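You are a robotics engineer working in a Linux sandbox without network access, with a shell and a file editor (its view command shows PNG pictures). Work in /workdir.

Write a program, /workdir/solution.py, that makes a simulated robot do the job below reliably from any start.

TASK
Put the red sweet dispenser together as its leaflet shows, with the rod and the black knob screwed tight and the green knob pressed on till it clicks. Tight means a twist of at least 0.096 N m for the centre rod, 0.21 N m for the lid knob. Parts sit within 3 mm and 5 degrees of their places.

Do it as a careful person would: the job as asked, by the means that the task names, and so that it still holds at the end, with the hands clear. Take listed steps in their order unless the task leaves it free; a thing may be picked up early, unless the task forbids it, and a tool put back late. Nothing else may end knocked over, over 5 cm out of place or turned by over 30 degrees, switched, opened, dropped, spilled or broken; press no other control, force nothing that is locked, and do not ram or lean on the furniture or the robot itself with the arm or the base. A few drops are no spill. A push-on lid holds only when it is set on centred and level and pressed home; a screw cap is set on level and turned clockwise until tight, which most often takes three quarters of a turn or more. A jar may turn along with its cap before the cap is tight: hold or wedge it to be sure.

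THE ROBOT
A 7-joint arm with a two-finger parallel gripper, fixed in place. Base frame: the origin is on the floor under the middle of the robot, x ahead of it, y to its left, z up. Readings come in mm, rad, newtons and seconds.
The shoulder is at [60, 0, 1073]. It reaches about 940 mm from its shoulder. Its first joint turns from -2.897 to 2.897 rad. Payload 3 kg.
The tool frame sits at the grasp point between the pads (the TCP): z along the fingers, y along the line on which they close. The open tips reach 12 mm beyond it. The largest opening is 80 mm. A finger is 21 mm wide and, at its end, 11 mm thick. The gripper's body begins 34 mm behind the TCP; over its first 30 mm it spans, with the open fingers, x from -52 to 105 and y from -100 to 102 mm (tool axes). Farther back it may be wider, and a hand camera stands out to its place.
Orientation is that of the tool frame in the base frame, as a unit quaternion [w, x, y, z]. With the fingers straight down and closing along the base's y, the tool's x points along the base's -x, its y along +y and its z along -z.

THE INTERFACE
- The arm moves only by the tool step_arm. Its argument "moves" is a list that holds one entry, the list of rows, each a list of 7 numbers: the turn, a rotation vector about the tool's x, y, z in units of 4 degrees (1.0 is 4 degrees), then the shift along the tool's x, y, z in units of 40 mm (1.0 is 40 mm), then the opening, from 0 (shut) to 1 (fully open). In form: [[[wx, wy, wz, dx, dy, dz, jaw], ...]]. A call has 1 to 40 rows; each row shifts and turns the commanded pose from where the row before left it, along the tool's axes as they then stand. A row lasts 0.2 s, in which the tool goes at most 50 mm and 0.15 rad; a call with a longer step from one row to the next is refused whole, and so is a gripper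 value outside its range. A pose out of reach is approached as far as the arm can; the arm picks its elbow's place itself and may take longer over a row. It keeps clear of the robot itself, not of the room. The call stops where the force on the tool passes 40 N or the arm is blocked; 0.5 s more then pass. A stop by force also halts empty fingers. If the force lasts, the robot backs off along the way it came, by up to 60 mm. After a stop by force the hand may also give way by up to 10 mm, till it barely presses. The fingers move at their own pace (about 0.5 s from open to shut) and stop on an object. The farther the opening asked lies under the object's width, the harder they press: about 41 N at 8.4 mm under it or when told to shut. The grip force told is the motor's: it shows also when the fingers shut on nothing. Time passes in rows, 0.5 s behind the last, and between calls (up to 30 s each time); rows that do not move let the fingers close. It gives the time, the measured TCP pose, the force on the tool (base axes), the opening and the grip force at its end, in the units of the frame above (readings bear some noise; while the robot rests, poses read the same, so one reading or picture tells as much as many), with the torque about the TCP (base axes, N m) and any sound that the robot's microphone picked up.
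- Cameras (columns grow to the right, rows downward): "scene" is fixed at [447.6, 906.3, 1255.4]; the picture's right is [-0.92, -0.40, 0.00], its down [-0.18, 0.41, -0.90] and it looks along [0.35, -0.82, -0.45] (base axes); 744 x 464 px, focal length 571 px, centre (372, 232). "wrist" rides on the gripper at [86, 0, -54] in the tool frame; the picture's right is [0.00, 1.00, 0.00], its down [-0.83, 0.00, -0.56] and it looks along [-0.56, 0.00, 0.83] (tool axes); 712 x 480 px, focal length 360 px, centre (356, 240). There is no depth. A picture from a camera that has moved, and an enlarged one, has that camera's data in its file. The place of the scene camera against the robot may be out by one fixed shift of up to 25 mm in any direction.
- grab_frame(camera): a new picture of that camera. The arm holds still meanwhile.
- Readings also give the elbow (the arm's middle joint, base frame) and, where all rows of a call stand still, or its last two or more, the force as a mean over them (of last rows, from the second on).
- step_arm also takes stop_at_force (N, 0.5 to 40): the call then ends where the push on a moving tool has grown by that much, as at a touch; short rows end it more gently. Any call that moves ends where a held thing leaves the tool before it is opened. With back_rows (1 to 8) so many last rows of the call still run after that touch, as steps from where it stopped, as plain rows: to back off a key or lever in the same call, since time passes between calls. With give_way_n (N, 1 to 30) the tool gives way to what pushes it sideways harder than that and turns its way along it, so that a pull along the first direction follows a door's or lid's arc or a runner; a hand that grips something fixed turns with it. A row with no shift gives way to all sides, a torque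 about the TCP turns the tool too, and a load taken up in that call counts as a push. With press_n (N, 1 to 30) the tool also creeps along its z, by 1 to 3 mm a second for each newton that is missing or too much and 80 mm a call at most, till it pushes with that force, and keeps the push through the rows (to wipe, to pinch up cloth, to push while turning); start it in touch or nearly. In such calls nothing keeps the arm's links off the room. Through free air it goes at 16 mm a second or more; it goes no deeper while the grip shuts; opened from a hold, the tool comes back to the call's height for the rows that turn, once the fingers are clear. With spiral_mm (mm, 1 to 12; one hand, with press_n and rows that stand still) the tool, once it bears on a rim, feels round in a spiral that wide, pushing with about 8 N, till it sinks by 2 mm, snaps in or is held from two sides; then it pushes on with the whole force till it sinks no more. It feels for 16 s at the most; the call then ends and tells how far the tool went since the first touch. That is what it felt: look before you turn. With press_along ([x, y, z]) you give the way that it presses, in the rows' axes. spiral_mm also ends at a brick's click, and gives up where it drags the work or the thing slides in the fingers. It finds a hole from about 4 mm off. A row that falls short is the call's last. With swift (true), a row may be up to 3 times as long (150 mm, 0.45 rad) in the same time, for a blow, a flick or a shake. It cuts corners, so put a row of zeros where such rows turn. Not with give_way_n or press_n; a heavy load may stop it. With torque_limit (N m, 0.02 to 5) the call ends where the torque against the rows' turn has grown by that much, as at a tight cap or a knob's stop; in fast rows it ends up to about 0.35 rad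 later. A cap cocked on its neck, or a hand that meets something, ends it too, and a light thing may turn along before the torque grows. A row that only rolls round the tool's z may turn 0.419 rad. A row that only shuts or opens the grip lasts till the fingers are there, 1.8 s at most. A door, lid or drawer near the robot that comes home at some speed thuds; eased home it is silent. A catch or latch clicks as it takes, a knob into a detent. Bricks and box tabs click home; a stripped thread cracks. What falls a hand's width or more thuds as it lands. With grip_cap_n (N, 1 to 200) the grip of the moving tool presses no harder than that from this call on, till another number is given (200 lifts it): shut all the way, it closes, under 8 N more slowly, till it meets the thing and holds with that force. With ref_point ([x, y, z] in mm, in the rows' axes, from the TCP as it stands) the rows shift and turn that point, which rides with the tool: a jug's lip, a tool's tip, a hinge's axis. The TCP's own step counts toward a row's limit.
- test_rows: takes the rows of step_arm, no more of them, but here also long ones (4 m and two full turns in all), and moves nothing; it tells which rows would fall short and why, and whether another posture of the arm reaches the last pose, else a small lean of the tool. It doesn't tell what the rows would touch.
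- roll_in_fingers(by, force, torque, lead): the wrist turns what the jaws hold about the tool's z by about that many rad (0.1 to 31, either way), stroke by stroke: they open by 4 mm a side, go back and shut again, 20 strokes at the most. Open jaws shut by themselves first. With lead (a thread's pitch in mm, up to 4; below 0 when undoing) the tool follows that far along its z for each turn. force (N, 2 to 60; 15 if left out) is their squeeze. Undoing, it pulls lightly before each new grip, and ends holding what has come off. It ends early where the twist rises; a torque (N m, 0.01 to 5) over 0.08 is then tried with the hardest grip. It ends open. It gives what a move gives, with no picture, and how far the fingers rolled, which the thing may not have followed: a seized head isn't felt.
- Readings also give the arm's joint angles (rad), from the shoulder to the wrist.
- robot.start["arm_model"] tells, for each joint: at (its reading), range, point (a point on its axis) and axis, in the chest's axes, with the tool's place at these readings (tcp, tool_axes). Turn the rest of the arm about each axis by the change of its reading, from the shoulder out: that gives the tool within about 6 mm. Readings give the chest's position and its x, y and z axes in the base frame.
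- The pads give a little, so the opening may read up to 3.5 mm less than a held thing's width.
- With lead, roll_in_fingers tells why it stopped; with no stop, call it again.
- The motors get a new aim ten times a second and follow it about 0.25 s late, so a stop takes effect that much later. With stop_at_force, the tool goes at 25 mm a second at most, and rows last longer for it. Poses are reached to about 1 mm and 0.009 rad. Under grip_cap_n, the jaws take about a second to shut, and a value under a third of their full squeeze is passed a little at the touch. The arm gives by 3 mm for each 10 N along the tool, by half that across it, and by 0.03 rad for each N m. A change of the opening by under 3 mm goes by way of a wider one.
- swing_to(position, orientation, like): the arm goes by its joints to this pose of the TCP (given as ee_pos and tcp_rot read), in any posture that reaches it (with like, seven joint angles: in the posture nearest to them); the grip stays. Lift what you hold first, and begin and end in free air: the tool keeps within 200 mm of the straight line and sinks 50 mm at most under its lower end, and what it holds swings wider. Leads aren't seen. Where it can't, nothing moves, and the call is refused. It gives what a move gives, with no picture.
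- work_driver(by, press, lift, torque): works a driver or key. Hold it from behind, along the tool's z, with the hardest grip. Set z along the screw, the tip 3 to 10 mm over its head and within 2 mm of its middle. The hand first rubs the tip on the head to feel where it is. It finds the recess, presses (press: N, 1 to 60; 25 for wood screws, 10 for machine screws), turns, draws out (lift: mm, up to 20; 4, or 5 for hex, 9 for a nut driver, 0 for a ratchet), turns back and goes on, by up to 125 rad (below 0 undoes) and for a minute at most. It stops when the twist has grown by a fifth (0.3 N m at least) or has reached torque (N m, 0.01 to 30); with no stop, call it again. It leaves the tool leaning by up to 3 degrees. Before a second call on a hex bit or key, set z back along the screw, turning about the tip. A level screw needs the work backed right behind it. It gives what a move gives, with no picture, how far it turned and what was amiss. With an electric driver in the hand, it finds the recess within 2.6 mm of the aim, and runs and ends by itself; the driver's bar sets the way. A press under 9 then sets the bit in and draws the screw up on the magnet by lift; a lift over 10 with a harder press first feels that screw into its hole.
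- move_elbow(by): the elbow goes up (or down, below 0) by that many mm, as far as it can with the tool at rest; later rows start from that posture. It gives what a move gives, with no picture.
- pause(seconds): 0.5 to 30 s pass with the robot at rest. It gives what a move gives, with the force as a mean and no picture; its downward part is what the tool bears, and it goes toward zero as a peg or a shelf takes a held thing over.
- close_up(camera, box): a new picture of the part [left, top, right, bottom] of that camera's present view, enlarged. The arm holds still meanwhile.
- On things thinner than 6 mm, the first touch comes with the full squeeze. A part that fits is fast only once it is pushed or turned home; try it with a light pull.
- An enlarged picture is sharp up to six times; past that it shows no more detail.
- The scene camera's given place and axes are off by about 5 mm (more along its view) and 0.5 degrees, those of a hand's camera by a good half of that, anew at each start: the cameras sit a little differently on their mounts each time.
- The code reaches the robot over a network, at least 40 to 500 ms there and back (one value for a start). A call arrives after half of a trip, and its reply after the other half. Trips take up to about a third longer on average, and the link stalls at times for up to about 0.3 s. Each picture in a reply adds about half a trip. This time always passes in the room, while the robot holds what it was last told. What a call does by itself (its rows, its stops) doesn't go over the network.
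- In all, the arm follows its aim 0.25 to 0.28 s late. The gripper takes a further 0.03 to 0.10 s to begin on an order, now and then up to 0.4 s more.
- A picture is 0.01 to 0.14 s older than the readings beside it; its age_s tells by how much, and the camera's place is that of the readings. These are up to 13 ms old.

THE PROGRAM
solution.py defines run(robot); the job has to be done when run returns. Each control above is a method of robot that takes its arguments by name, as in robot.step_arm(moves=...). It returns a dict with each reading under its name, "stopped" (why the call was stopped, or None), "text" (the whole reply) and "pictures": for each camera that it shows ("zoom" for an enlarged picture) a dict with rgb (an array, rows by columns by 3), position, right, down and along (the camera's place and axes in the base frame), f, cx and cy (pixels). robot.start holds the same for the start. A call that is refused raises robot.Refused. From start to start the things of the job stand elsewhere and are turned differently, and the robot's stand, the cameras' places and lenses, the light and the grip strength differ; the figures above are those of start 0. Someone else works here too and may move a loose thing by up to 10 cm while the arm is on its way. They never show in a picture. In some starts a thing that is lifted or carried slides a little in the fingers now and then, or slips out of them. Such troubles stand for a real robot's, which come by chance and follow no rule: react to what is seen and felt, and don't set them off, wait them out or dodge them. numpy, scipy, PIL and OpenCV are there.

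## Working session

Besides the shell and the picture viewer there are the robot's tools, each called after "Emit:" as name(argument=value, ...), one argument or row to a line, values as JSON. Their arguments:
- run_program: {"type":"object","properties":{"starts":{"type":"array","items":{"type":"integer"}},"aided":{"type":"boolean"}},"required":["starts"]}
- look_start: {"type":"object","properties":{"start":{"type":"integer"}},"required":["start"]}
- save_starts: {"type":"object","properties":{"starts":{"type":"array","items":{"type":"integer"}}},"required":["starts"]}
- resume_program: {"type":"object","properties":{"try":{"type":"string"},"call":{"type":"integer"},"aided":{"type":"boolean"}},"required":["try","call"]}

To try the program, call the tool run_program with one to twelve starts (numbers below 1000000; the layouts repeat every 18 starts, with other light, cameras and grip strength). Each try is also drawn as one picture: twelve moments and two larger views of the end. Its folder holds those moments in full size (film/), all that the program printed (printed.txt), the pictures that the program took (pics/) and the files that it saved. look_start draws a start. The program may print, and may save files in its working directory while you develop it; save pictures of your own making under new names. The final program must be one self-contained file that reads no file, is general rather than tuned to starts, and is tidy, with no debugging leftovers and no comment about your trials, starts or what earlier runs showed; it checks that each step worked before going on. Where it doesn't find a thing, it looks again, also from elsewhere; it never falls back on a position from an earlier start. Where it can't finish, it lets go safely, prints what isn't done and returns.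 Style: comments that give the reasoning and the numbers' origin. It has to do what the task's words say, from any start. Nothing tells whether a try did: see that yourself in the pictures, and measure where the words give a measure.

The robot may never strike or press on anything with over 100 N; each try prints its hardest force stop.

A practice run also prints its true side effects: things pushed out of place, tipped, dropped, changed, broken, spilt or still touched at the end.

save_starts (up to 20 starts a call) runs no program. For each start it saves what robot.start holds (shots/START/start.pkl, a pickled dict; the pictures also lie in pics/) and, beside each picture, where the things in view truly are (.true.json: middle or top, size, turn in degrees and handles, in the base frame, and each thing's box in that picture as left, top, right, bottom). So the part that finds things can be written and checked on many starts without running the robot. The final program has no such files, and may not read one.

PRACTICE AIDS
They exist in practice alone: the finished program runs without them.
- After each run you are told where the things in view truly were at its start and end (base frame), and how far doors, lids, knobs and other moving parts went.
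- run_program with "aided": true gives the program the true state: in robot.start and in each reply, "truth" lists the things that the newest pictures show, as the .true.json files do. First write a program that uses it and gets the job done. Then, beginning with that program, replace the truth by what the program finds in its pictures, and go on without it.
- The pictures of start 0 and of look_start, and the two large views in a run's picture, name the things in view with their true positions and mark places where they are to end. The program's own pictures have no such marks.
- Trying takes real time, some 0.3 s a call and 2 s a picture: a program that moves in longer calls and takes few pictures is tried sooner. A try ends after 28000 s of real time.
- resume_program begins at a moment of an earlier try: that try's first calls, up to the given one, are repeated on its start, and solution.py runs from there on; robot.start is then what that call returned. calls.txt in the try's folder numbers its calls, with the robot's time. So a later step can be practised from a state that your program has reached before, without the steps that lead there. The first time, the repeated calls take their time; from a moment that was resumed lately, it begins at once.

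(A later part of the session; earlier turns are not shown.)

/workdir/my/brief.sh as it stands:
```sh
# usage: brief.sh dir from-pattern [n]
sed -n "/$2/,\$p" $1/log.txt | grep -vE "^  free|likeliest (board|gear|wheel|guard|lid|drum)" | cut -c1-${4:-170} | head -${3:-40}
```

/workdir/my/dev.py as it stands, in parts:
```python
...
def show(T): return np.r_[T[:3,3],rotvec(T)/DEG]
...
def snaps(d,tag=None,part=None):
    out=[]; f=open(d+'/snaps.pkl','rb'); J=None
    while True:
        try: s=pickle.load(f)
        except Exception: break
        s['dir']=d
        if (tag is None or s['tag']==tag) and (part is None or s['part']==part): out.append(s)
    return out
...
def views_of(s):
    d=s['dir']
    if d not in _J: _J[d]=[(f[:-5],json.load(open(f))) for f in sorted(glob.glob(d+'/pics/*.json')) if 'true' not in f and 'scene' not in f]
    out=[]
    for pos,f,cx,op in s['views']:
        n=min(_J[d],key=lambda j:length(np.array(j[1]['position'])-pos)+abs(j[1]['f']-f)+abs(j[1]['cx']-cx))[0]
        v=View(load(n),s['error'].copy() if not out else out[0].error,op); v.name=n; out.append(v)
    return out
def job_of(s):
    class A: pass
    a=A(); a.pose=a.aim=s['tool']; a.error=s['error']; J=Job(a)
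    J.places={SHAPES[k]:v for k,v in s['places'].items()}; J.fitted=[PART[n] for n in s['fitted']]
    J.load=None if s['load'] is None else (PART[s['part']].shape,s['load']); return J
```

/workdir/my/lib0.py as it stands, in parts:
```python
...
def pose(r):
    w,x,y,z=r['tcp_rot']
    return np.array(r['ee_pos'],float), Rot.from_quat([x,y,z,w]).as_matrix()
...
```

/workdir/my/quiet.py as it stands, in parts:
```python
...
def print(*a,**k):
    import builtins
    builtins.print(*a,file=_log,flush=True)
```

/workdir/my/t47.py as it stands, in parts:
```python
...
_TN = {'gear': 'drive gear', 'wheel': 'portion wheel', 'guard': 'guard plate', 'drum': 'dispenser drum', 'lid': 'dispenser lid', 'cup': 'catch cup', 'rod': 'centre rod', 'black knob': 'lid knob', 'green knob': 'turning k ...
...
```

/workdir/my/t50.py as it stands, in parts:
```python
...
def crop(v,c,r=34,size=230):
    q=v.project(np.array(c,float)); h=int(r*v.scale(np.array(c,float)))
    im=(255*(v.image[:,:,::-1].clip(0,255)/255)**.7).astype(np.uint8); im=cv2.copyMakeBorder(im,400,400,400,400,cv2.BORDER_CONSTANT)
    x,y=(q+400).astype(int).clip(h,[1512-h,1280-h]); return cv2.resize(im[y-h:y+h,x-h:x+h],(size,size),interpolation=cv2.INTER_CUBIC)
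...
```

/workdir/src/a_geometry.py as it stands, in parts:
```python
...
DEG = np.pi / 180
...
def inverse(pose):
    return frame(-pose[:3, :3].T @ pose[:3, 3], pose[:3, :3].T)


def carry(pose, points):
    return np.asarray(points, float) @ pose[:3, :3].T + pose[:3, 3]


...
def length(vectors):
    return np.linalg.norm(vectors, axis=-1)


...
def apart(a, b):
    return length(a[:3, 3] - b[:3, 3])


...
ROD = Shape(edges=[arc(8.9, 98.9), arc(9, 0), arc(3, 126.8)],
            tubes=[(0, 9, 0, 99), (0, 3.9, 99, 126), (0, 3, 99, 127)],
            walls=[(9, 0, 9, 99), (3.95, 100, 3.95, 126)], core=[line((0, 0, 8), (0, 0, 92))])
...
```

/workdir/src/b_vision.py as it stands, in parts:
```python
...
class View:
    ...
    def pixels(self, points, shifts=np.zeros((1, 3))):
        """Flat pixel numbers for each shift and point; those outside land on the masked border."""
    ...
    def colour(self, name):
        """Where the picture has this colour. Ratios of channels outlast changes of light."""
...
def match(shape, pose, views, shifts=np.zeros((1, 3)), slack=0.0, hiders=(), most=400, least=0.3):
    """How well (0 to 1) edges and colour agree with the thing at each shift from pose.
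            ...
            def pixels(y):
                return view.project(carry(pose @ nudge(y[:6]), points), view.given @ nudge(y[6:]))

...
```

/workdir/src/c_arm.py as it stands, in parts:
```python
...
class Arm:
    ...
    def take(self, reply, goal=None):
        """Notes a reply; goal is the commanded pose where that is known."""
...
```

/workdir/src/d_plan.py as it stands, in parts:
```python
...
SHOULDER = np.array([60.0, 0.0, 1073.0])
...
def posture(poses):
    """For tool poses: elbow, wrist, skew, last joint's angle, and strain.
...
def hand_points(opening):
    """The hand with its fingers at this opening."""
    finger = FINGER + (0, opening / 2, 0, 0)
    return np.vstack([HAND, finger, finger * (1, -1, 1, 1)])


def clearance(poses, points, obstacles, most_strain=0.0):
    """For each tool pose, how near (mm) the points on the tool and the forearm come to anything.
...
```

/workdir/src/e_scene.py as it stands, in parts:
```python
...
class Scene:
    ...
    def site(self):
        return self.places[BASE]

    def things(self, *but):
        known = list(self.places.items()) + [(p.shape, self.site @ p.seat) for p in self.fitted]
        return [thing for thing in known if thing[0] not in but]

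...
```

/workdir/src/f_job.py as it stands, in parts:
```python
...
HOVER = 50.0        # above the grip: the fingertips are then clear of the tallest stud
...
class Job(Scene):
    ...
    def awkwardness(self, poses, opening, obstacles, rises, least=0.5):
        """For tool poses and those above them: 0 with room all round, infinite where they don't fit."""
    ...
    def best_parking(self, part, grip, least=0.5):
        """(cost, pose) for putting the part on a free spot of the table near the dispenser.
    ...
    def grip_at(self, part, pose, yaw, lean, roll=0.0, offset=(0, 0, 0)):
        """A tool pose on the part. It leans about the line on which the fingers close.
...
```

View /workdir/my/t1.png

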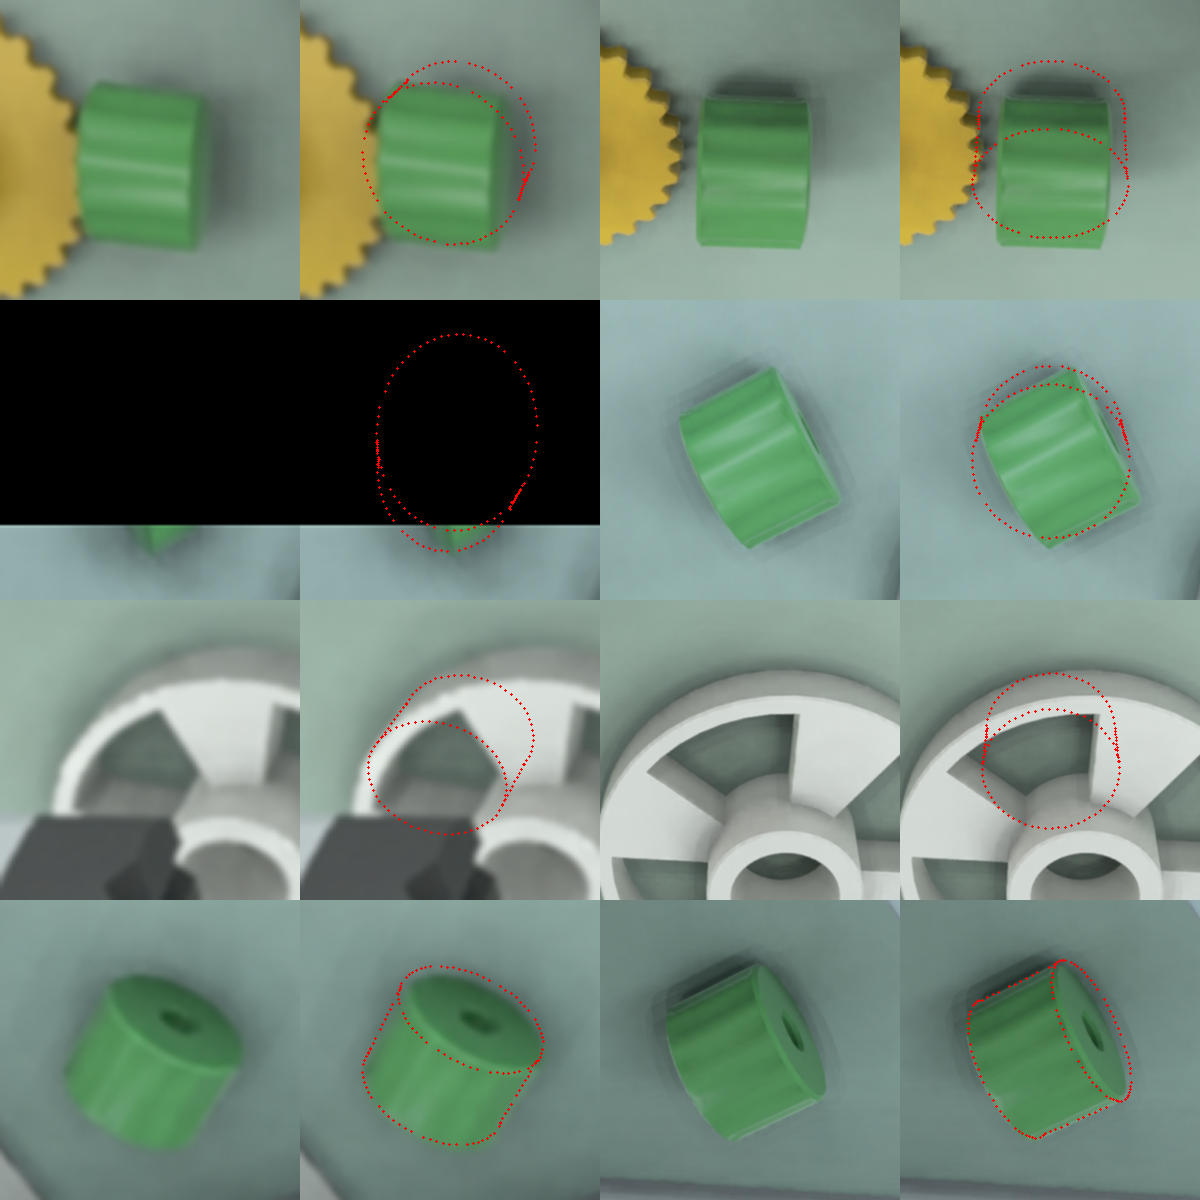

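```bash
cd /workdir && for x in "37 rod" "41 rod" "53 cup" "44 cup"; do set -- $x; echo "== $x"; sh my/brief.sh runs/025_start$1 "DROPPED $2" 400 200 | grep -vE "likeliest" | head -26; done
```

```text
== 37 rod
DROPPED rod -38 [-193.36 -419.56  218.63] 424.1
inspect rod 0.13 0.1 [-122.17 -316.75    0.  ] 0 true[ -365.9 -1087.7  -794.1] tilt 90
inspect rod 0.0 0.31 [-145.08 -406.43  130.38] 166 true[-351.5 -985.5 -798.8] tilt 90
inspect rod 0.32 0.28 [  74.67 -288.6    12.  ] 0 true[ -562.7 -1116.1  -806.1] tilt 90
inspect rod 0.12 0.14 [ -18.81 -147.23    0.  ] 0 true[ -469.  -1257.4  -794.1] tilt 90
inspect rod 0.3 0.63 [ -72.89 -218.92  123.86] 150 true[ -430.3 -1157.2  -799.2] tilt 90
grip rod best_parking 3.13 [-19.25 537.51 837.46 137.49 -59.64  16.81]
last look 0.31 [2.73 7.13 0.  ] true[ -435.5 -1163.   -799.1] tilt 90
SETBACK rod it isn't where it was 80.1 [ -59.85 -228.36  146.27] 635.8
inspect rod 0.19 0.42 [ -66.13 -280.64  124.19] 164 true[ -439.2 -1123.9  -793.2] tilt 90
inspect rod 0.22 0.3 [  76.59 -204.62   12.  ] 0 true[ -564.5 -1200.1  -806.1] tilt 90
inspect rod 0.18 0.3 [  23.   -168.97   12.  ] 0 true[ -510.9 -1235.7  -806.1] tilt 90
inspect rod 0.35 0.37 [  25.01 -103.66    0.  ] 0 true[ -512.8 -1301.   -794.1] tilt 90
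inspect rod 0.16 0.45 [-58.53 250.62   0.  ] 0 true[ -428.8 -1655.2  -794.1] tilt 90
inspect rod 0.51 0.36 [-64.6  242.69   0.  ] 0 true[ -422.8 -1647.2  -794.1] tilt 90
inspect rod 0.3 0.21 [110.53   6.65   0.  ] 0 true[ -598.2 -1411.4  -794.1] tilt 90
inspect rod 0.14 0.26 [130.6  -35.77   0.  ] 0 true[ -618.3 -1369.   -794.1] tilt 90
SETBACK rod it isn't to be seen 80.1 [ 91.43 -38.13 241.27] 924.0
inspect rod 0.15 0.28 [153.62 -68.08   0.  ] 0 true[ -641.4 -1336.7  -794.1] tilt 90
inspect rod 0.21 0.19 [ 114.63 -169.66   12.  ] 0 true[ -602.5 -1235.1  -806.1] tilt 90
inspect rod 0.17 0.34 [-133.67  134.12  112.8 ] 151 true[ -366.4 -1566.9  -787.4] tilt 90
inspect rod 0.06 0.52 [-80.78 241.98 132.  ] 179 true[ -406.2 -1645.5  -798.6] tilt 90
grip rod best_parking 3.0 [ 31.15 574.18 841.35 220.59  89.01 131.74]
last look 0.18 [2.63 4.84 0.  ] true[ -403.6 -1650.3  -798.6] tilt 90
SETBACK rod it isn't where it was 80.1 [-80.31 242.96 151.27] 1121.2
inspect rod 0.85 0.0 [-77.04 239.75 129.7 ] 179 true[ -410.2 -1643.6  -796.3] tilt 90
== 41 rod
DROPPED rod -28 [-194.15 -416.13  198.95] 197.5
inspect rod 0.11 0.25 [-175.77 -283.4   126.94] 150 true[-101.3 -242.1 -802.8] tilt 90
inspect rod 0.0 0.27 [-117.99 -235.22    0.  ] 0 true[-111.9 -285.7 -795. ] tilt 90
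inspect rod 0.06 0.29 [ -7.58 364.26 122.49] 165 true[ 225.2 -773.6 -792.2] tilt 90
inspect rod 0.23 0.34 [-139.4   358.92   88.61] 120 true[ 278.  -658.8 -788.1] tilt 90
inspect rod 0.38 0.35 [ 23.61 -62.36   0.  ] 0 true[ -90.2 -508.1 -795. ] tilt 90
inspect rod 0.27 0.0 [ -10.53 -109.82    0.  ] 0 true[ -99.5 -450.4 -795. ] tilt 90
inspect rod 0.13 0.22 [-128.34 -149.02    9.  ] 90 true[  -4.3 -389.5 -740.3] tilt 90
inspect rod 0.12 0.36 [-121.84  -95.99    9.  ] 90 true[ -47.8 -329.6 -740.3] tilt 90
SETBACK rod it isn't to be seen 79.8 [-202.75 -121.14  170.08] 498.7
inspect rod 0.46 0.36 [-121.71  -97.22    9.  ] 90 true[ -49.3 -329.2 -740.3] tilt 90
inspect rod 0.47 0.48 [-143.73 -104.2   140.83] 179 true[  -2.2 -360.8 -808.3] tilt 90
grip rod best_parking 3.12 [ 56.77 457.37 850.09 -30.58  89.05  66.19]
last look 0.16 [ 5.83 -1.65  0.  ] true[   3.7 -359.2 -808.3] tilt 90
SETBACK rod it isn't where it was 79.8 [-143.   -104.61  159.58] 561.4
inspect rod 0.77 0.48 [-142.39 -110.52  139.94] 179 true[  -7.5 -358.1 -807.5] tilt 90
grip rod best_parking 3.33 [ 55.99 457.74 849.21  -0.82  88.6   65.16]
last look 0.11 [-0.15 -5.38  0.  ] true[  -7.7 -352.7 -807.5] tilt 90
SETBACK rod it isn't where it was 79.8 [-141.58 -110.91  159.06] 601.1
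inspect rod 0.93 0.5 [-143.23 -117.57  140.14] 179 true[ -11.3 -352.5 -807.7] tilt 90
grip rod best_parking 3.39 [ 55.17 455.43 849.41  23.36  88.84 -81.48]
last look 0.19 [1.46 2.47 0.  ] true[  -9.8 -355.  -807.7] tilt 90
SETBACK rod it isn't where it was 79.8 [-144.54 -117.3   158.67] 639.6
inspect rod 0.74 0.39 [-141.23 -120.52  152.13] 179 true[ -15.  -350.9 -819.6] tilt 90
inspect rod 0.34 0.35 [-147.42 -128.59  136.31] 166 true[  -8.7 -354.3 -805.8] tilt 90
inspect rod 0.45 0.34 [-100.44 -393.23    0.  ] 0 true[-235.9 -186.1 -795. ] tilt 90
== 53 cup
DROPPED cup 39 [  87.73 -303.27  185.88] 731.3
inspect cup 0.0 0.34 [ -35.12 -265.59   38.22] 88 true[-412.7  272.8 -716.6]
inspect cup 0.24 0.42 [-131.47 -332.82   33.8 ] 180 true[-283.3  242.  -694.6]
inspect cup 0.41 0.49 [  8.86 130.8   54.88] 134 true[-716.    25.9 -720.8]
inspect cup 0.21 0.18 [-108.98  214.44    0.  ] 0 true[-687.4 -127.7 -694.8]
inspect cup 0.46 0.48 [-122.56  228.88   33.8 ] 180 true[-688.1 -147.5 -694.6]
inspect cup 0.58 0.51 [-127.22  226.     33.8 ] 180 true[-682.7 -148.8 -694.6]
inspect cup 0.66 0.48 [-87.05 333.17   0.  ] 0 true[-787.1 -195.8 -694.8]
inspect cup 0.6 0.46 [-133.81  220.91    0.  ] 0 true[-674.5 -149.9 -694.8]
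SETBACK cup it isn't to be seen 79.5 [-200.5   216.56  166.53] 1018.6
inspect cup 0.51 0.55 [-115.04  326.91    0.  ] 0 true[-762.9 -211.3 -694.8]
inspect cup 0.65 0.55 [-115.02  327.12    0.  ] 0 true[-763.1 -211.4 -694.8]
inspect cup 0.71 0.48 [ 71.91 142.28  33.8 ] 180 true[-763.7   51.5 -694.6]
inspect cup 0.63 0.49 [ 65.07 144.99  33.8 ] 180 true[-760.8   44.7 -694.6]
inspect cup 0.76 0.39 [ -26.98 -343.28   38.21] 88 true[-363.2  333.5 -716.6]
inspect cup 0.16 0.3 [-138.99 -335.91    0.  ] 0 true[-275.8  238.8 -694.8]
inspect cup 0.64 0.63 [  33.78 -277.7    26.22] 88 true[-425.   310.5 -704.6]
grip cup best_parking 3.88 [-57.55 555.64 768.1   21.8  -33.    -0.01]
last look 0.24 [-0.21  2.13  0.  ] true[-428.2  315.5 -704.6]
SETBACK cup it isn't where it was 79.5 [   2.65 -283.5    77.02] 1291.9
inspect cup 0.36 0.4 [ -20.49 -322.65   38.22] 88 true[-354.9  303.7 -716.6]
inspect cup 0.25 0.3 [-170.04 -312.68   54.43] 135 true[-266.3  211.7 -720.2]
inspect cup 0.51 0.42 [ 38.89 287.79  26.21] 88 true[-828.3  -81.9 -704.6]
inspect cup 0.31 0.23 [-102.28  205.18   26.21] 88 true[-698.6 -105.5 -704.6]
inspect cup 0.5 0.35 [ 72.81 139.55   0.  ] 0 true[-762.4   54.  -694.8]
inspect cup 0.57 0.36 [ 77.86 147.67   0.  ] 0 true[-771.7   51.9 -694.8]
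== 44 cup
DROPPED cup -31 [-109.97 -329.65  148.42] 108.1
inspect cup 0.0 0.49 [-107.26 -200.41   33.8 ] 180 true[207.7 -50.1   0.6] tilt 180
inspect cup 0.58 0.39 [-109.29 -199.59   33.8 ] 180 true[209.7 -49.2   0.6] tilt 180
inspect cup 0.74 0.74 [   4.33 -382.49   33.8 ] 180 true[0.1 0.1 0.6] tilt 180
grip cup best_parking inf False
cramped cup 11.9 [14.   -8.36  0.02  0.09  0.35  0.  ] [ 17.31 614.37 768.97 111.41   8.36  -0.02]
last look 0.8 [-0.42  0.3   0.  ] true[ 0.6 -0.2  0.6] tilt 180
gripped 49.9 36.4 [-0.07  0.02 -0.06] [ 0.38  0.12 -1.23  0.01 -0.1  -0.05]
  in hand [0.67 0.7  0.7 ] [ 0. -0. -0.  0.  0.  0.] true[-0.8 -1.  -1.1] tilt 180 
  in hand [0.54 0.55 0.55 0.52 0.52 0.55] [ 0. -0. -0.  0.  0.  0.] true[-1.1 -0.7 -0.8] tilt 180 
SETBACK cup there is no place to put it down 49.9 [   5.76 -383.     69.64] 239.9
  in hand [0.54 0.55 0.55 0.53 0.53 0.56] [ 0. -0. -0.  0.  0.  0.] true[-0.3 -0.2 -0.9] tilt 180 
  in hand [0.53 0.55 0.55 0.52 0.52 0.55] [ 0. -0. -0.  0.  0.  0.] true[-0.3 -0.2 -0.9] tilt 180 
SETBACK cup there is no place to put it down 49.9 [   5.6  -383.     69.43] 239.9
  in hand [0.53 0.55 0.55 0.53 0.53 0.55] [ 0. -0. -0.  0.  0.  0.] true[-0.3 -0.2 -0.9] tilt 180 
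  in hand [0.54 0.55 0.55 0.53 0.53 0.55] [ 0. -0. -0.  0.  0.  0.] true[-0.3 -0.2 -0.9] tilt 180 
SETBACK cup there is no place to put it down 49.9 [   5.6  -383.     69.43] 239.9
  in hand [0.54 0.55 0.55 0.54 0.54 0.56] [ 0. -0. -0.  0.  0.  0.] true[-0.3 -0.2 -0.9] tilt 180 
  in hand [0.53 0.55 0.55 0.53 0.53 0.56] [ 0. -0. -0.  0.  0.  0.] true[-0.3 -0.2 -0.9] tilt 180 
SETBACK cup there is no place to put it down 49.9 [   5.6  -383.     69.43] 239.9
  in hand [0.54 0.54 0.54 0.53 0.53 0.55] [ 0. -0. -0.  0.  0.  0.] true[-0.3 -0.2 -0.9] tilt 180 
  in hand [0.54 0.55 0.55 0.53 0.53 0.56] [ 0. -0. -0.  0.  0.  0.] true[-0.3 -0.2 -0.9] tilt 180 
SETBACK cup there is no place to put it down 49.9 [   5.6  -383.     69.43] 239.9
  in hand [0.54 0.55 0.55 0.54 0.54 0.56] [ 0. -0. -0.  0.  0.  0.] true[-0.3 -0.2 -0.9] tilt 180 
  in hand [0.53 0.55 0.55 0.53 0.53 0.55] [ 0. -0. -0.  0.  0.  0.] true[-0.3 -0.2 -0.9] tilt 180 
SETBACK cup there is no place to put it down 49.9 [   5.6  -383.     69.43] 239.9
```

```bash
cd /workdir && for x in "38 rod" "38 cup" "39 rod" "40 green" "44 green" "45 green" "44 black" "49 black"; do set -- $x; echo "== $x"; sh my/brief.sh runs/025_start$1 "DROPPED $2" 400 150 | grep -vE "likeliest|in hand|last look|gripped" | head -$([ "$x" = "38 rod" ] && echo 22 || echo 6); done
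```

```text
== 38 rod
DROPPED rod -46 [  86.91 -132.36  209.83] 443.1
inspect rod 0.0 0.64 [  66.37 -193.02    9.  ] 90 true[ 3.4 -1.5  0.1] tilt 90
grip rod best_parking inf False
cramped rod 5.0 [ 180.15 -130.75    0.      3.01    0.      5.35] [ 42.04 600.37 757.42 -11.22  40.75  -0.19]
  set down [  71.95 -194.85    8.08  -58.27   75.85   59.6 ] [-0.1 -0.3  0.8]
SETBACK rod stood 79.6 [  86.17 -137.7    68.33] 518.1
inspect rod 0.72 0.71 [  73.2  -195.11    9.  ] 90 true[ 0.9 -0.5  0.1] tilt 90
grip rod best_parking inf False
cramped rod 5.3 [ 180.04 -135.      0.      1.09    0.      0.  ] [  45.28  676.38  757.41 -104.64   45.     -0.05]
  set down [  70.38 -194.31    8.75  -58.22   75.67   58.04] [ 0.5  0.2 -0.8]
SETBACK rod stood 79.7 [  83.37 -144.18   67.77] 583.3
inspect rod 0.74 0.7 [  68.74 -192.84    9.  ] 90 true[ 1.1 -0.2  0.1] tilt 90
grip rod best_parking inf False
cramped rod 5.3 [-180.02 -135.      0.      0.92    0.      0.  ] [  45.47  672.43  757.41 -105.32   45.      0.04]
  set down [  70.61 -193.41    9.21  -58.05   75.76   58.05] [ 0.1 -0.5 -0.3]
SETBACK rod stood 79.7 [  83.33 -143.02   67.66] 643.8
inspect rod 0.72 0.7 [  66.81 -192.14    9.  ] 90 true[ 2.  -0.4  0.1] tilt 90
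grip rod best_parking inf False
cramped rod 5.3 [ 179.9  -135.      0.      1.15    0.      0.  ] [  45.53  670.51  757.41 -105.32   45.      0.14]
  set down [  70.25 -193.11    8.7   -58.02   75.9    57.98] [ 0.2 -0.2 -0.4]
SETBACK rod stood 79.5 [  83.68 -142.94   65.52] 712.1
inspect rod 0.73 0.7 [  69.59 -193.33    9.  ] 90 true[ 1.8 -0.7  0.1] tilt 90
== 38 cup
DROPPED cup -30 [ 171.33 -330.98  159.51] 961.8
inspect cup 0.0 0.62 [ 288.04 -416.56   19.6 ] 30 true[15.  -2.9 -8.2] tilt 85
grip cup best_parking inf False
cramped cup -inf [-149.17  -39.49    9.04    0.82   -7.31    0.  ] [ 28.3  906.13 789.51 -21.32  12.96 -24.97]
SETBACK cup no grip suits it 80.1 [ 209.68 -309.73  231.96] 973.5
inspect cup 0.74 0.64 [ 287.58 -418.44   18.45] 31 true[14.2 -1.6 -6.8] tilt 85
== 39 rod
DROPPED rod -35 [ 200.93 -303.38  159.57] 162.9
inspect rod 0.13 0.76 [ 195.96 -314.68    9.  ] 90 true[ 0.5 -1.  -0.2] tilt 90
grip rod best_parking inf False
cramped rod 0.3 [-173.81  -83.08    0.     -1.8     0.      6.1 ] [-65.5  765.29 754.82  34.4   -6.88  -6.24]
  met [ -0.88   0.77 -10.69  -0.16   0.06  -0.16] [-1.3 -0.1  0.5]
SETBACK rod the fingers met something 25.7 [ 126.18 -329.27   25.18] 203.2
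== 40 green
DROPPED green knob 42 [284.69 291.05 156.8 ] 137.2
inspect green knob 0.0 0.81 [322.03 237.52  17.  ] 90 true[ 2.4  1.2 -0.4] tilt 84
grip green knob best_parking inf False
cramped green knob -5.4 [-7.88 49.27 -1.98 -4.17  3.08  4.02] [ 52.27 801.2  761.08 114.59  40.27  -8.36]
SETBACK green knob no grip suits it 79.9 [190.62 232.4  222.15] 156.9
inspect green knob 0.9 0.77 [322.51 237.52  17.  ] 90 true[ 2.1  0.7 -0.4] tilt 84
== 44 green
DROPPED green knob -30 [ 172.32 -331.2   163.15] 306.4
inspect green knob 0.0 0.7 [ 305.   -277.96   17.  ] 90 true[-0.3  0.5  0.4] tilt 90
grip green knob best_parking inf False
cramped green knob -7.4 [-163.32  -56.17   -0.45    0.4    12.37    5.95] [ 31.5  843.74 756.34  80.58 -32.23 -19.38]
SETBACK green knob no grip suits it 79.7 [ 231.33 -317.24  157.09] 318.5
inspect green knob 0.93 0.88 [ 303.84 -278.41   17.  ] 90 true[0.3 1.7 0.4] tilt 90
== 45 green
DROPPED green knob -28 [-113.09 -340.59  145.85] 1850.5
inspect green knob 0.0 0.86 [   5.04 -424.7    17.  ] 90 true[-0.3 -1.4 -0.2] tilt 90
grip green knob best_parking inf False
cramped green knob -4.0 [179.49 -59.57  13.92   1.05  18.     1.89] [-29.12 598.37 758.39 -10.59 -30.43 -13.33]
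SETBACK green knob no grip suits it 79.8 [   8.53 -349.5   162.03] 1860.4
inspect green knob 0.79 0.83 [   4.73 -424.19   17.  ] 90 true[ 0.1 -1.8 -0.2] tilt 90
== 44 black
DROPPED black knob -35 [ 172.68 -330.57  156.34] 616.8
inspect black knob 0.0 0.0 [ 173.52 -333.82    0.  ] 0 true[125.7 -31.9  -0.6] tilt 83
inspect black knob 0.0 0.54 [  80.94 -424.8    10.54] 45 true[121.5 102.4  -8.2] tilt 83
grip black knob best_parking inf False
cramped black knob -4.6 [162.42 -89.97  12.5    5.    12.14   0.51] [ 16.46 696.58 766.85 124.54  45.     9.33]
SETBACK black knob no grip suits it 79.6 [  82.87 -364.22  154.06] 636.2
== 49 black
DROPPED black knob -53 [  86.63 -132.96  146.58] 122.3
inspect black knob 0.0 0.81 [91.72  8.5  15.  ] 90 true[-0.5 -0.7 -0.4] tilt 85
grip black knob best_parking inf False
cramped black knob -20.3 [26.11 34.36 15.   -2.85 18.    0.97] [ 55.35 759.81 765.92 -68.36  47.84  25.96]
SETBACK black knob no grip suits it 79.9 [ 94.57  -5.03 174.6 ] 132.8
inspect black knob 0.81 0.77 [91.3   8.54 15.  ] 90 true[-0.2 -0.5 -0.4] tilt 85
```

```bash
cd /workdir && export OMP_NUM_THREADS=1 OPENBLAS_NUM_THREADS=1; cat > my/t53.py <<'E'
exec(open('my/t47.py').read().split("if __name__=='__main__':\n  for d")[0])
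S=snaps('runs/025_start38','inspect','rod'); s=S[2]; J=job_of(s); part=PART['rod']; pose=s['pose']; J.places[ROD]=pose
print('site',show(J.site)); 
for k,v in s['places'].items(): print(k,show(inverse(J.site)@v))
print(show(inverse(J.site)@pose), J.site[:3,:3].T@pose[:3,2], carry(inverse(J.site),SHOULDER))
for lean in range(-90,91,15):
    tools=[J.grip_at(part,pose,y,lean*DEG) for y in np.arange(0,360,10)*DEG]
    c=J.awkwardness(tools,part.width+18,J.things(ROD),(0,20,HOVER)); k=c.argmin()
    e=J.best_parking(part,inverse(pose)@tools[k])
    print(lean,k*10,c[k].round(2),e[0].round(2),show(inverse(J.site)@e[1]))
    if not np.isfinite(c[k]):
        for k in (0,18):
            t=tools[k]; P=hand_points(36)
            print('    ',k,'strain',posture(t[None])[4].round(1),[(n,clearance([t],P,[(SHAPES[n],v)],9e9)[0].round()) for n,v in s['places'].items() if n!='rod' and clearance([t],P,[(SHAPES[n],v)],9e9)[0]<5])
E
timeout 300 python3 -u my/t53.py
```

```text
site [372.8  521.68 739.86   0.     0.    45.05]
base [0. 0. 0. 0. 0. 0.]
table [ 86.77 -19.7    0.     0.     0.    -0.08]
shelving [ 86.77 -19.7    0.     0.     0.    -0.08]
leaflet [168.79  -4.18   5.25  -0.32  30.05   1.22]
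board [  43.92 -302.75    0.     -0.     -0.    -90.56]
gear [ -75.91 -231.47    0.      0.      0.    -45.05]
wheel [-13.53 325.97   0.     0.     0.   -45.05]
guard [-92.82 174.56   0.     0.     0.   -79.74]
lid [ 75.12 162.5    0.     0.     0.   -45.05]
drum [129.8  311.73   0.     0.     0.   -45.05]
cup [ -45.04 -347.91    0.      0.      0.    -45.05]
black knob [-10.2  342.13   0.     0.     0.   -44.96]
green knob [ -76.94 -126.01    0.      0.      0.    -45.05]
rod [  71.34 -194.46    9.    -58.88   75.33   58.88]
[  73.2  -195.11    9.    -58.58   75.49   58.58] [0.25 0.97 0.  ] [-590.19 -147.18  333.14]
-90 0 inf 8.42 [ 243.62 -258.76   32.01   39.76  -96.11   32.2 ]
     0 strain [20.4] [('base', -33.0), ('table', -76.0), ('gear', -13.0), ('green knob', -59.0)]
     18 strain [0.1] [('base', -12.0), ('table', 2.0), ('leaflet', -1.0)]
-75 0 inf 4.12 [  86.67 -132.84    0.     -0.     -0.   -105.05]
     0 strain [21.] [('base', -50.0), ('table', -72.0), ('leaflet', 4.0), ('green knob', -65.0)]
     18 strain [1.2] [('base', -16.0), ('table', 2.0), ('leaflet', -8.0)]
-60 0 inf 0.08 [  86.67 -132.84    0.     -0.     -0.   -105.05]
     0 strain [21.2] [('base', -60.0), ('table', -80.0), ('leaflet', -7.0), ('green knob', -55.0)]
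     18 strain [1.9] [('base', -24.0), ('table', 2.0), ('leaflet', -14.0)]
-45 0 inf 0.09 [  86.67 -132.84    0.     -0.     -0.   -105.05]
     0 strain [21.] [('base', -72.0), ('table', -93.0), ('leaflet', -18.0), ('green knob', -36.0)]
     18 strain [2.] [('base', -35.0), ('table', -21.0), ('leaflet', -21.0)]
-30 0 inf 0.02 [  86.67 -132.84    0.      0.      0.    -15.05]
     0 strain [20.4] [('base', -72.0), ('table', -78.0), ('leaflet', -30.0), ('green knob', -14.0)]
     18 strain [2.] [('base', -41.0), ('table', -29.0), ('leaflet', -31.0)]
-15 0 inf 0.02 [  86.67 -132.84    0.      0.      0.    -15.05]
     0 strain [6.4] [('base', -69.0), ('table', -72.0), ('leaflet', -39.0), ('lid', -65.0)]
     18 strain [1.7] [('base', -44.0), ('table', -42.0), ('leaflet', -51.0), ('lid', 5.0)]
0 0 inf 0.0 [ 171.35 -330.9     0.      0.      0.    -15.05]
     0 strain [4.] [('base', -67.0), ('table', -56.0), ('leaflet', -51.0), ('lid', -34.0)]
     18 strain [4.] [('base', -67.0), ('table', -56.0), ('leaflet', -51.0), ('lid', -34.0)]
15 0 inf 0.0 [ 171.35 -330.9     0.      0.      0.    -15.05]
     0 strain [1.5] [('base', -41.0), ('table', -20.0), ('leaflet', -51.0), ('lid', 5.0)]
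     18 strain [6.4] [('base', -69.0), ('table', -72.0), ('leaflet', -39.0), ('lid', -65.0)]
30 0 inf 0.05 [ 171.35 -330.9     0.      0.      0.    -15.05]
     0 strain [-0.8] [('base', -38.0), ('table', -0.0), ('leaflet', -31.0)]
     18 strain [20.4] [('base', -72.0), ('table', -78.0), ('leaflet', -30.0), ('green knob', -14.0)]
45 0 inf 0.58 [ 171.35 -330.9     0.      0.      0.    -15.05]
     0 strain [-3.4] [('base', -32.0), ('table', 2.0), ('leaflet', -21.0)]
     18 strain [21.] [('base', -72.0), ('table', -93.0), ('leaflet', -18.0), ('green knob', -36.0)]
60 0 inf 7.84 [ 232.67 -347.39   11.   -119.25   15.75  119.25]
     0 strain [-5.8] [('base', -21.0), ('table', 2.0), ('leaflet', -14.0)]
     18 strain [21.2] [('base', -60.0), ('table', -80.0), ('leaflet', -7.0), ('green knob', -55.0)]
75 0 inf 7.77 [ 187.73 -392.25   11.    -80.14   61.55   80.14]
     0 strain [-7.3] [('base', -17.0), ('table', 2.0), ('leaflet', -8.0)]
     18 strain [21.] [('base', -50.0), ('table', -72.0), ('leaflet', 4.0), ('green knob', -65.0)]
90 0 inf 7.63 [ 216.21 -375.84   11.   -100.81   41.81  100.81]
     0 strain [-6.7] [('base', -19.0), ('table', 2.0), ('leaflet', -1.0)]
     18 strain [20.4] [('base', -33.0), ('table', -76.0), ('gear', -13.0), ('green knob', -59.0)]
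```

```bash
cd /workdir && export OMP_NUM_THREADS=1 OPENBLAS_NUM_THREADS=1; cat > my/t54.py <<'E'
exec(open('my/t47.py').read().split("if __name__=='__main__':\n  for d")[0])
for d in sorted(glob.glob('runs/025_*')):
  for name in ['black knob']:
    part=PART[name]; sh=part.shape; out=[]
    for s in snaps(d,None,name):
        t=s['truth'].get(_TN[name])
        if not t or length(carry(s['pose'],sh.middle)-t['centre'])>4: continue
        for v in views_of(s):
            at=v.pixels(carry(s['pose'],sh.core))[0]; f=v.free.take(at)>0
            if f.sum()<5: continue
            out.append('%s%d:%.1f/%.1f'%(s['tag'][:2],apart(v.pose,s['pose']),v.colour('black').take(at)[f].mean(),v.colour('grey').take(at)[f].mean()))
    print(d[-2:],' '.join(out[:14]))
E
timeout 500 python3 -u my/t54.py; python3 - <<'E'
import glob,re,collections
import numpy as np
R=collections.defaultdict(list)
for d in sorted(glob.glob('/workdir/runs/024_*')):
    cur=None
    for l in open(d+'/log.txt'):
        m=re.match(r'inspect (.*?) ([\d.]+) ([\d.]+) \[',l)
        if m: cur=m[1]; R[cur,'inspect'].append(float(m[3]))
        m=re.match(r'last look ([\d.]+)',l)
        if m: R[cur,'last'].append(float(m[1]))
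        m=re.match(r'seated (.*?) ([\d.]+) \[',l)
        if m: R[m[1],'seated'].append(float(m[2]))
        m=re.match(r'  in hand \[([\d.]+)',l)
        if m: R[cur,'hand'].append(float(m[1]))
for k in sorted(R): print(k,np.sort(R[k])[:7],np.median(R[k]).round(2),len(R[k]))
E
```

```text
36 in246:1.0/1.0 in249:1.0/1.0 la158:1.0/1.0 lo116:0.9/0.9 in296:0.9/0.9 in243:0.8/0.8 la156:0.8/1.0 lo106:0.8/0.9 lo105:1.0/1.0 lo105:1.0/1.0 in248:1.0/1.0 in249:1.0/1.0
37 in243:0.8/0.8 in327:0.9/0.9 la146:0.9/0.9 lo105:0.4/1.0 in265:0.8/0.8 in243:0.9/0.9
38 in248:1.0/1.0 in246:1.0/1.0 la145:1.0/1.0 lo108:1.0/1.0
39 in248:1.0/1.0 in249:1.0/1.0 la147:1.0/1.0 lo110:1.0/1.0 in247:1.0/1.0 in249:1.0/1.0
40 in242:0.8/0.8 in244:1.0/1.0 la142:0.8/0.8 lo105:0.7/0.7
41 in247:1.0/1.0 in245:1.0/1.0 la160:1.0/1.0 lo115:1.0/1.0 in244:0.9/0.9 in239:1.0/1.0
44 in247:1.0/1.0 in249:1.0/1.0 la146:1.0/1.0 lo110:0.9/0.9
45 in253:1.0/1.0 in254:1.0/1.0 la152:1.0/1.0 lo115:1.0/1.0 in322:1.0/1.0 in252:1.0/1.0
46 in245:1.0/1.0 in247:1.0/1.0 la140:0.7/1.0 lo107:0.6/0.8
48 in243:0.8/0.8 in245:1.0/1.0 in281:0.8/0.8 in244:0.9/0.9 la137:0.6/0.8 lo106:0.2/0.4 in290:0.8/0.8 in246:1.0/1.0
49 in249:0.9/0.9 in250:1.0/1.0 la157:0.9/0.9 lo115:0.9/0.9 in281:1.0/1.0 in238:0.8/0.8 in238:0.8/0.8 in235:0.8/0.8 in235:0.9/0.9 in238:0.8/0.8 in239:0.8/0.8 in235:0.8/0.8 in236:0.9/0.9 in239:0.8/0.8
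53 in245:1.0/1.0 in244:1.0/1.0 la143:1.0/1.0 lo106:0.8/0.8
('black knob', 'hand') [0.4  0.4  0.44 0.57 0.67 0.68 0.71] 0.86 40
('black knob', 'inspect') [0.05 0.19 0.52 0.64 0.67 0.74 0.89] 0.92 22
('black knob', 'last') [0.   0.   0.   0.67 0.83 0.85 0.89] 0.92 20
('black knob', 'seated') [0.95 0.96 0.96 0.96 0.97 0.97 0.97] 0.97 12
('cup', 'hand') [0.5  0.5  0.5  0.57 0.59 0.6  0.62] 0.74 46
('cup', 'inspect') [0.   0.44 0.76 0.83 0.84 0.84 0.85] 0.87 19
('cup', 'last') [0.05 0.76 0.82 0.84 0.84 0.85 0.85] 0.85 17
('cup', 'seated') [0.87 0.88 0.88 0.88 0.89 0.89 0.89] 0.89 12
('drum', 'hand') [0.42 0.46 0.46 0.46 0.5  0.58 0.59] 0.7 30
('drum', 'inspect') [0.76 0.78 0.78 0.78 0.79 0.79 0.79] 0.79 12
('drum', 'last') [0.74 0.76 0.79 0.79 0.79 0.79 0.8 ] 0.8 12
('drum', 'seated') [0.82 0.82 0.85 0.85 0.88 0.89 0.9 ] 0.9 12
('gear', 'hand') [0.5  0.67 0.67 0.68 0.69 0.69 0.69] 0.7 25
('gear', 'inspect') [0.8  0.81 0.81 0.81 0.82 0.82 0.82] 0.82 14
('gear', 'last') [0.   0.04 0.82 0.83 0.83 0.84 0.84] 0.84 14
('gear', 'seated') [0.72 0.73 0.75 0.75 0.75 0.75 0.76] 0.76 12
('green knob', 'hand') [0.4  0.4  0.51 0.62 0.76 0.79 0.8 ] 0.86 29
('green knob', 'inspect') [0.94 0.94 0.95 0.95 0.95 0.95 0.95] 0.95 13
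('green knob', 'last') [0.93 0.93 0.94 0.94 0.94 0.94 0.94] 0.94 13
('green knob', 'seated') [0.96 0.97 0.97 0.97 0.97 0.97 0.97] 0.97 12
('guard', 'hand') [0.8  0.86 0.88 0.9  0.91 0.91 0.92] 0.94 24
('guard', 'inspect') [0.94 0.94 0.94 0.94 0.95 0.95 0.95] 0.95 13
('guard', 'last') [0.04 0.96 0.96 0.97 0.97 0.97 0.97] 0.97 13
('guard', 'seated') [0.95 0.95 0.96 0.96 0.96 0.96 0.96] 0.96 12
('lid', 'hand') [0.87 0.88 0.88 0.88 0.89 0.89 0.89] 0.92 24
('lid', 'inspect') [0.96 0.96 0.96 0.96 0.96 0.96 0.97] 0.96 12
('lid', 'last') [0.96 0.96 0.96 0.96 0.97 0.97 0.97] 0.97 12
('lid', 'seated') [0.92 0.92 0.93 0.93 0.94 0.94 0.94] 0.94 12
('rod', 'hand') [0.66 0.67 0.68 0.69 0.7  0.71 0.71] 0.74 27
('rod', 'inspect') [0.74 0.74 0.75 0.75 0.75 0.79 0.81] 0.8 12
('rod', 'last') [0.75 0.76 0.81 0.82 0.82 0.82 0.84] 0.83 12
('rod', 'seated') [0.79 0.81 0.82 0.82 0.82 0.83 0.83] 0.83 12
('wheel', 'hand') [0.83 0.85 0.87 0.87 0.88 0.89 0.89] 0.9 25
('wheel', 'inspect') [0.94 0.94 0.94 0.94 0.94 0.94 0.95] 0.94 12
('wheel', 'last') [0.96 0.96 0.96 0.96 0.96 0.96 0.96] 0.96 12
('wheel', 'seated') [0.95 0.95 0.95 0.96 0.96 0.96 0.96] 0.96 12
```

```bash
cd /workdir && export OMP_NUM_THREADS=1 OPENBLAS_NUM_THREADS=1; ls shots | tr '\n' ' '; ls shots/3 shots/3/pics; grep -nE "black|last look" runs/024_start21/log.txt | grep -A12 "inspect black" | cut -c1-150 | head -30; cat > my/t55.py <<'E'
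exec(open('my/t50.py').read().split("if __name__=='__main__':\n  tiles")[0])
tiles=[]
for d in sorted(glob.glob('runs/025_*')):
    part=PART['black knob']; sh=part.shape; out=[]; seen=set()
    for s in snaps(d,None,'black knob'):
        t=s['truth'].get(_TN['black knob'])
        if not t or length(carry(s['pose'],sh.middle)-t['centre'])>4 or s['tag'] in seen: continue
        seen.add(s['tag'])
        v=views_of(s)[-1]
        at=v.pixels(carry(s['pose'],sh.core))[0]; f=v.free.take(at)>0
        rgb=v.image.reshape(-1,3)[at[f]]; L=np.log(rgb+4); a=L[:,0]-L[:,1]; b=L[:,2]-L[:,1]
        out.append('%s rgb%s a%s b%s'%(s['tag'][:2],np.median(rgb,0).round(),np.percentile(a,[10,90]).round(2),np.percentile(b,[10,90]).round(2)))
        if d[-2:] in ('48','46','37','40'): tiles.append(crop(v,t['centre'],34,300))
    print(d[-2:],' '.join(out))
while len(tiles)%4: tiles.append(tiles[0]*0)
cv2.imwrite('my/t1.png',np.vstack([np.hstack(tiles[i:i+4]) for i in range(0,len(tiles),4)]))
E
timeout 500 python3 -u my/t55.py
```

```text
0 1 10 11 12 13 14 15 16 17 2 3 4 5 6 7 8 9 shots/3:
pics
start.pkl

shots/3/pics:
000_scene.json
000_scene.png
000_scene.true.json
000_wrist.json
000_wrist.png
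000_wrist.true.json
121:inspect black knob 0.94 0.64 [ -10.86 -296.87    0.  ] 0 true[ 0.3 -0.5  0. ]
122:grip black knob best_seating 0.62 [-67.05 624.98 754.98  -2.94  -0.    -0.  ]
123:last look 0.0 [-0.01 -0.44  0.  ] true[ 0.4 -0.   0. ]
124:SETBACK black knob it isn't where it was 79.6 [ -11.24 -296.73   64.68] 524.1
125:  likeliest black knob [(0.95, [-11.0, -297.0, 0.0], 0), (0.95, [-11.0, -297.0, 0.0], 0), (0.32, [-106.0, -320.0, 0.0], 0)]
128:inspect black knob 0.95 0.52 [ -10.76 -296.8     0.  ] 0 true[ 0.2 -0.4  0. ]
129:grip black knob best_seating 0.67 [-67.05 625.05 754.98  27.05  -0.    -0.  ]
130:last look 0.0 [ 0.02 -0.49  0.  ] true[0.2 0.  0. ]
131:SETBACK black knob it isn't where it was 79.6 [ -10.49 -296.38   64.71] 540.4
132:  likeliest black knob [(0.94, [-11.0, -297.0, 0.0], 0), (0.94, [-11.0, -297.0, 0.0], 0), (0.22, [-111.0, -320.0, 0.0], 0)]
134:inspect black knob 0.94 0.93 [ -10.81 -296.95    0.  ] 0 true[ 0.4 -0.4  0. ]
135:grip black knob best_seating 0.72 [-67.06 625.06 754.98  57.07  -0.    -0.  ]
136:last look 0.0 [ 0.09 -0.25  0.  ] true[ 0.3 -0.1  0. ]
137:SETBACK black knob it isn't where it was 79.6 [ -10.43 -297.51   64.97] 551.1
138:  likeliest black knob [(0.94, [-11.0, -297.0, 0.0], 0), (0.94, [-11.0, -297.0, 0.0], 0), (0.15, [-130.0, -291.0, 0.0], 0)]
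141:inspect black knob 0.95 0.67 [ -10.31 -297.01    0.  ] 0 true[0.1 0.  0. ]
142:grip black knob best_seating 0.8 [ -67.05  625.55  754.98 -102.95   -0.      0.  ]
143:last look 0.93 [-0.2   0.65  0.  ] true[ 0.3 -0.6  0. ]
158:seated black knob 0.96 [ 0.69  0.51 -0.67 -0.03 -0.22  0.  ] true[-0.2  0.5  0.7] 687.7
163:last look 0.94 [-0.08 -0.32  0.  ] true[ 1.  -0.4  0. ]
181:last look 0.05 [-3.89  5.49  0.  ] true[-52.9 -40.7   0. ]
187:last look 0.82 [ 0.31 -0.62  0.  ] true[0.4 0.1 0. ]
36 in rgb[40. 43. 42.] a[-0.12 -0.02] b[-0.05  0.02] la rgb[38. 40. 40.] a[-0.09  0.01] b[-0.05  0.02] lo rgb[22. 24. 23.] a[-0.16  0.07] b[-0.09  0.03]
37 in rgb[49. 57. 63.] a[-0.22 -0.12] b[0.03 0.11] la rgb[41. 47. 51.] a[-0.25 -0.12] b[0.03 0.1 ] lo rgb[61. 73. 82.] a[-0.18 -0.09] b[0.08 0.11]
38 in rgb[37. 40. 41.] a[-0.13 -0.06] b[-0.04  0.05] la rgb[42. 45. 46.] a[-0.18 -0.04] b[-0.07  0.04] lo rgb[34. 36. 37.] a[-0.21 -0.03] b[-0.06  0.04]
39 in rgb[57. 59. 60.] a[-0.06 -0.03] b[-0.    0.01] la rgb[42. 45. 45.] a[-0.17 -0.04] b[-0.08  0.01] lo rgb[34. 35. 34.] a[-0.18 -0.03] b[-0.09  0.01]
40 in rgb[59. 66. 71.] a[-0.12 -0.1 ] b[0.06 0.07] la rgb[35. 39. 42.] a[-0.24 -0.1 ] b[-0.02  0.07] lo rgb[24. 29. 31.] a[-0.26 -0.12] b[-0.02  0.07]
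41 in rgb[39. 42. 46.] a[-0.2  -0.07] b[-0.03  0.08] la rgb[42. 46. 50.] a[-0.09 -0.07] b[0.06 0.08] lo rgb[30. 34. 36.] a[-0.13 -0.06] b[0.03 0.09]
44 in rgb[43. 48. 49.] a[-0.11 -0.08] b[0.02 0.04] la rgb[35. 39. 40.] a[-0.2  -0.08] b[-0.08  0.03] lo rgb[27. 31. 31.] a[-0.21 -0.08] b[-0.08  0.02]
45 in rgb[47. 46. 46.] a[-0.03  0.05] b[-0.07  0.01] la rgb[54. 52. 51.] a[-0.07  0.05] b[-0.09  0.  ] lo rgb[39. 36. 36.] a[-0.06  0.09] b[-0.09 -0.  ]
46 in rgb[43. 48. 47.] a[-0.12 -0.07] b[-0.02  0.02] la rgb[47. 51. 52.] a[-0.21 -0.05] b[-0.1   0.02] lo rgb[13. 17. 15.] a[-0.24 -0.05] b[-0.12  0.  ]
48 in rgb[47. 53. 56.] a[-0.14 -0.11] b[0.04 0.06] la rgb[31. 36. 38.] a[-0.29 -0.11] b[-0.05  0.06] lo rgb[12. 16. 16.] a[-0.31 -0.11] b[-0.07  0.04]
49 in rgb[44. 47. 48.] a[-0.08 -0.05] b[0.   0.03] la rgb[42. 44. 43.] a[-0.08 -0.04] b[-0.    0.03] lo rgb[31. 33. 33.] a[-0.09  0.11] b[-0.23  0.01]
53 in rgb[58. 65. 66.] a[-0.11 -0.08] b[0.01 0.05] la rgb[35. 39. 39.] a[-0.2  -0.03] b[-0.04  0.05] lo rgb[25. 25. 24.] a[-0.23  0.08] b[-0.04  0.04]
```

View /workdir/my/t1.png

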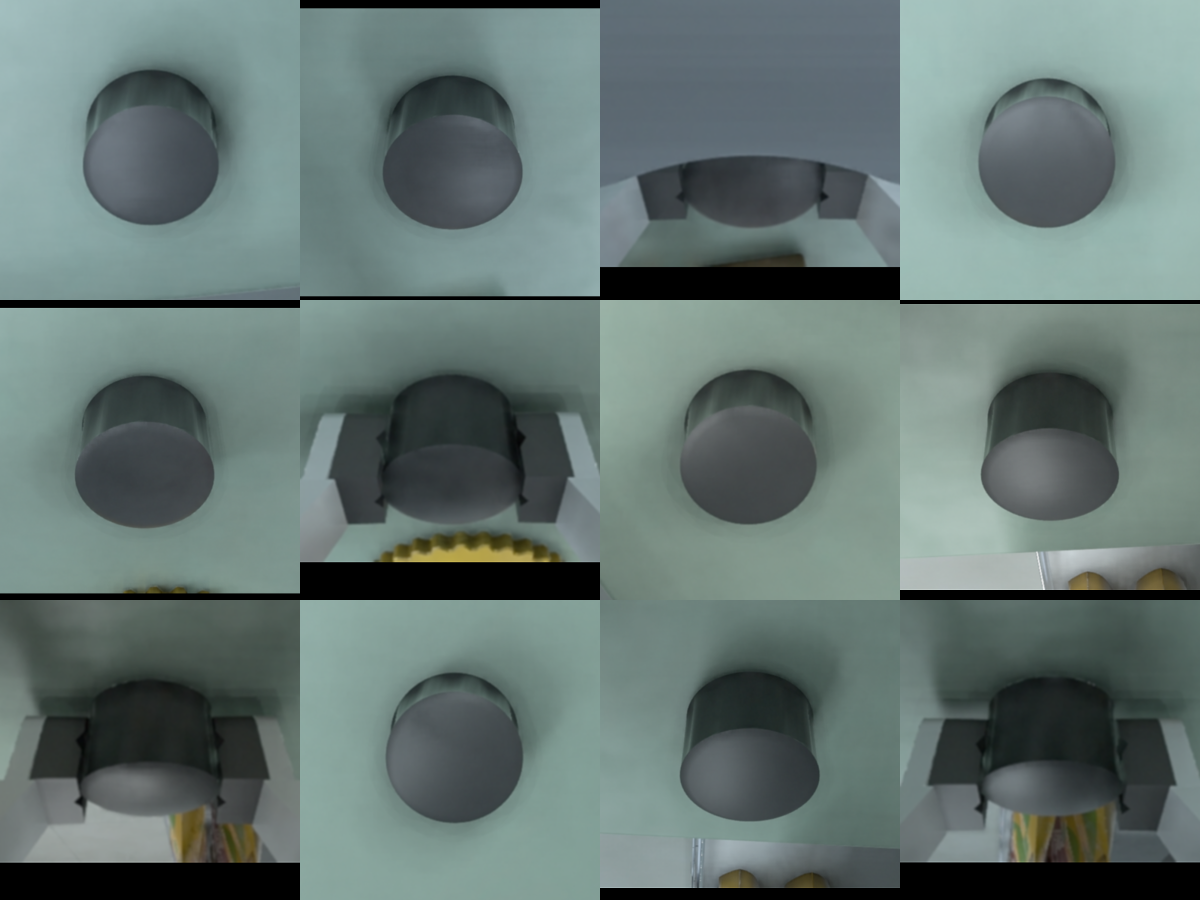

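Emit:
save_starts(
  starts=[21,200,201,202,203,204,205,206,207,208,209,210,211,212,213,214,215,216,217,218],
)

```text
shots/21: start.pkl, pics/000_scene.true.json, pics/000_wrist.true.json
shots/200: start.pkl, pics/000_scene.true.json, pics/000_wrist.true.json
shots/201: start.pkl, pics/000_scene.true.json, pics/000_wrist.true.json
shots/202: start.pkl, pics/000_scene.true.json, pics/000_wrist.true.json
shots/203: start.pkl, pics/000_scene.true.json, pics/000_wrist.true.json
shots/204: start.pkl, pics/000_scene.true.json, pics/000_wrist.true.json
shots/205: start.pkl, pics/000_scene.true.json, pics/000_wrist.true.json
shots/206: start.pkl, pics/000_scene.true.json, pics/000_wrist.true.json
shots/207: start.pkl, pics/000_scene.true.json, pics/000_wrist.true.json
shots/208: start.pkl, pics/000_scene.true.json, pics/000_wrist.true.json
shots/209: start.pkl, pics/000_scene.true.json, pics/000_wrist.true.json
shots/210: start.pkl, pics/000_scene.true.json, pics/000_wrist.true.json
shots/211: start.pkl, pics/000_scene.true.json, pics/000_wrist.true.json
shots/212: start.pkl, pics/000_scene.true.json, pics/000_wrist.true.json
shots/213: start.pkl, pics/000_scene.true.json, pics/000_wrist.true.json
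shots/214: start.pkl, pics/000_scene.true.json, pics/000_wrist.true.json
shots/215: start.pkl, pics/000_scene.true.json, pics/000_wrist.true.json
shots/216: start.pkl, pics/000_scene.true.json, pics/000_wrist.true.json
shots/217: start.pkl, pics/000_scene.true.json, pics/000_wrist.true.json
shots/218: start.pkl, pics/000_scene.true.json, pics/000_wrist.true.json
```

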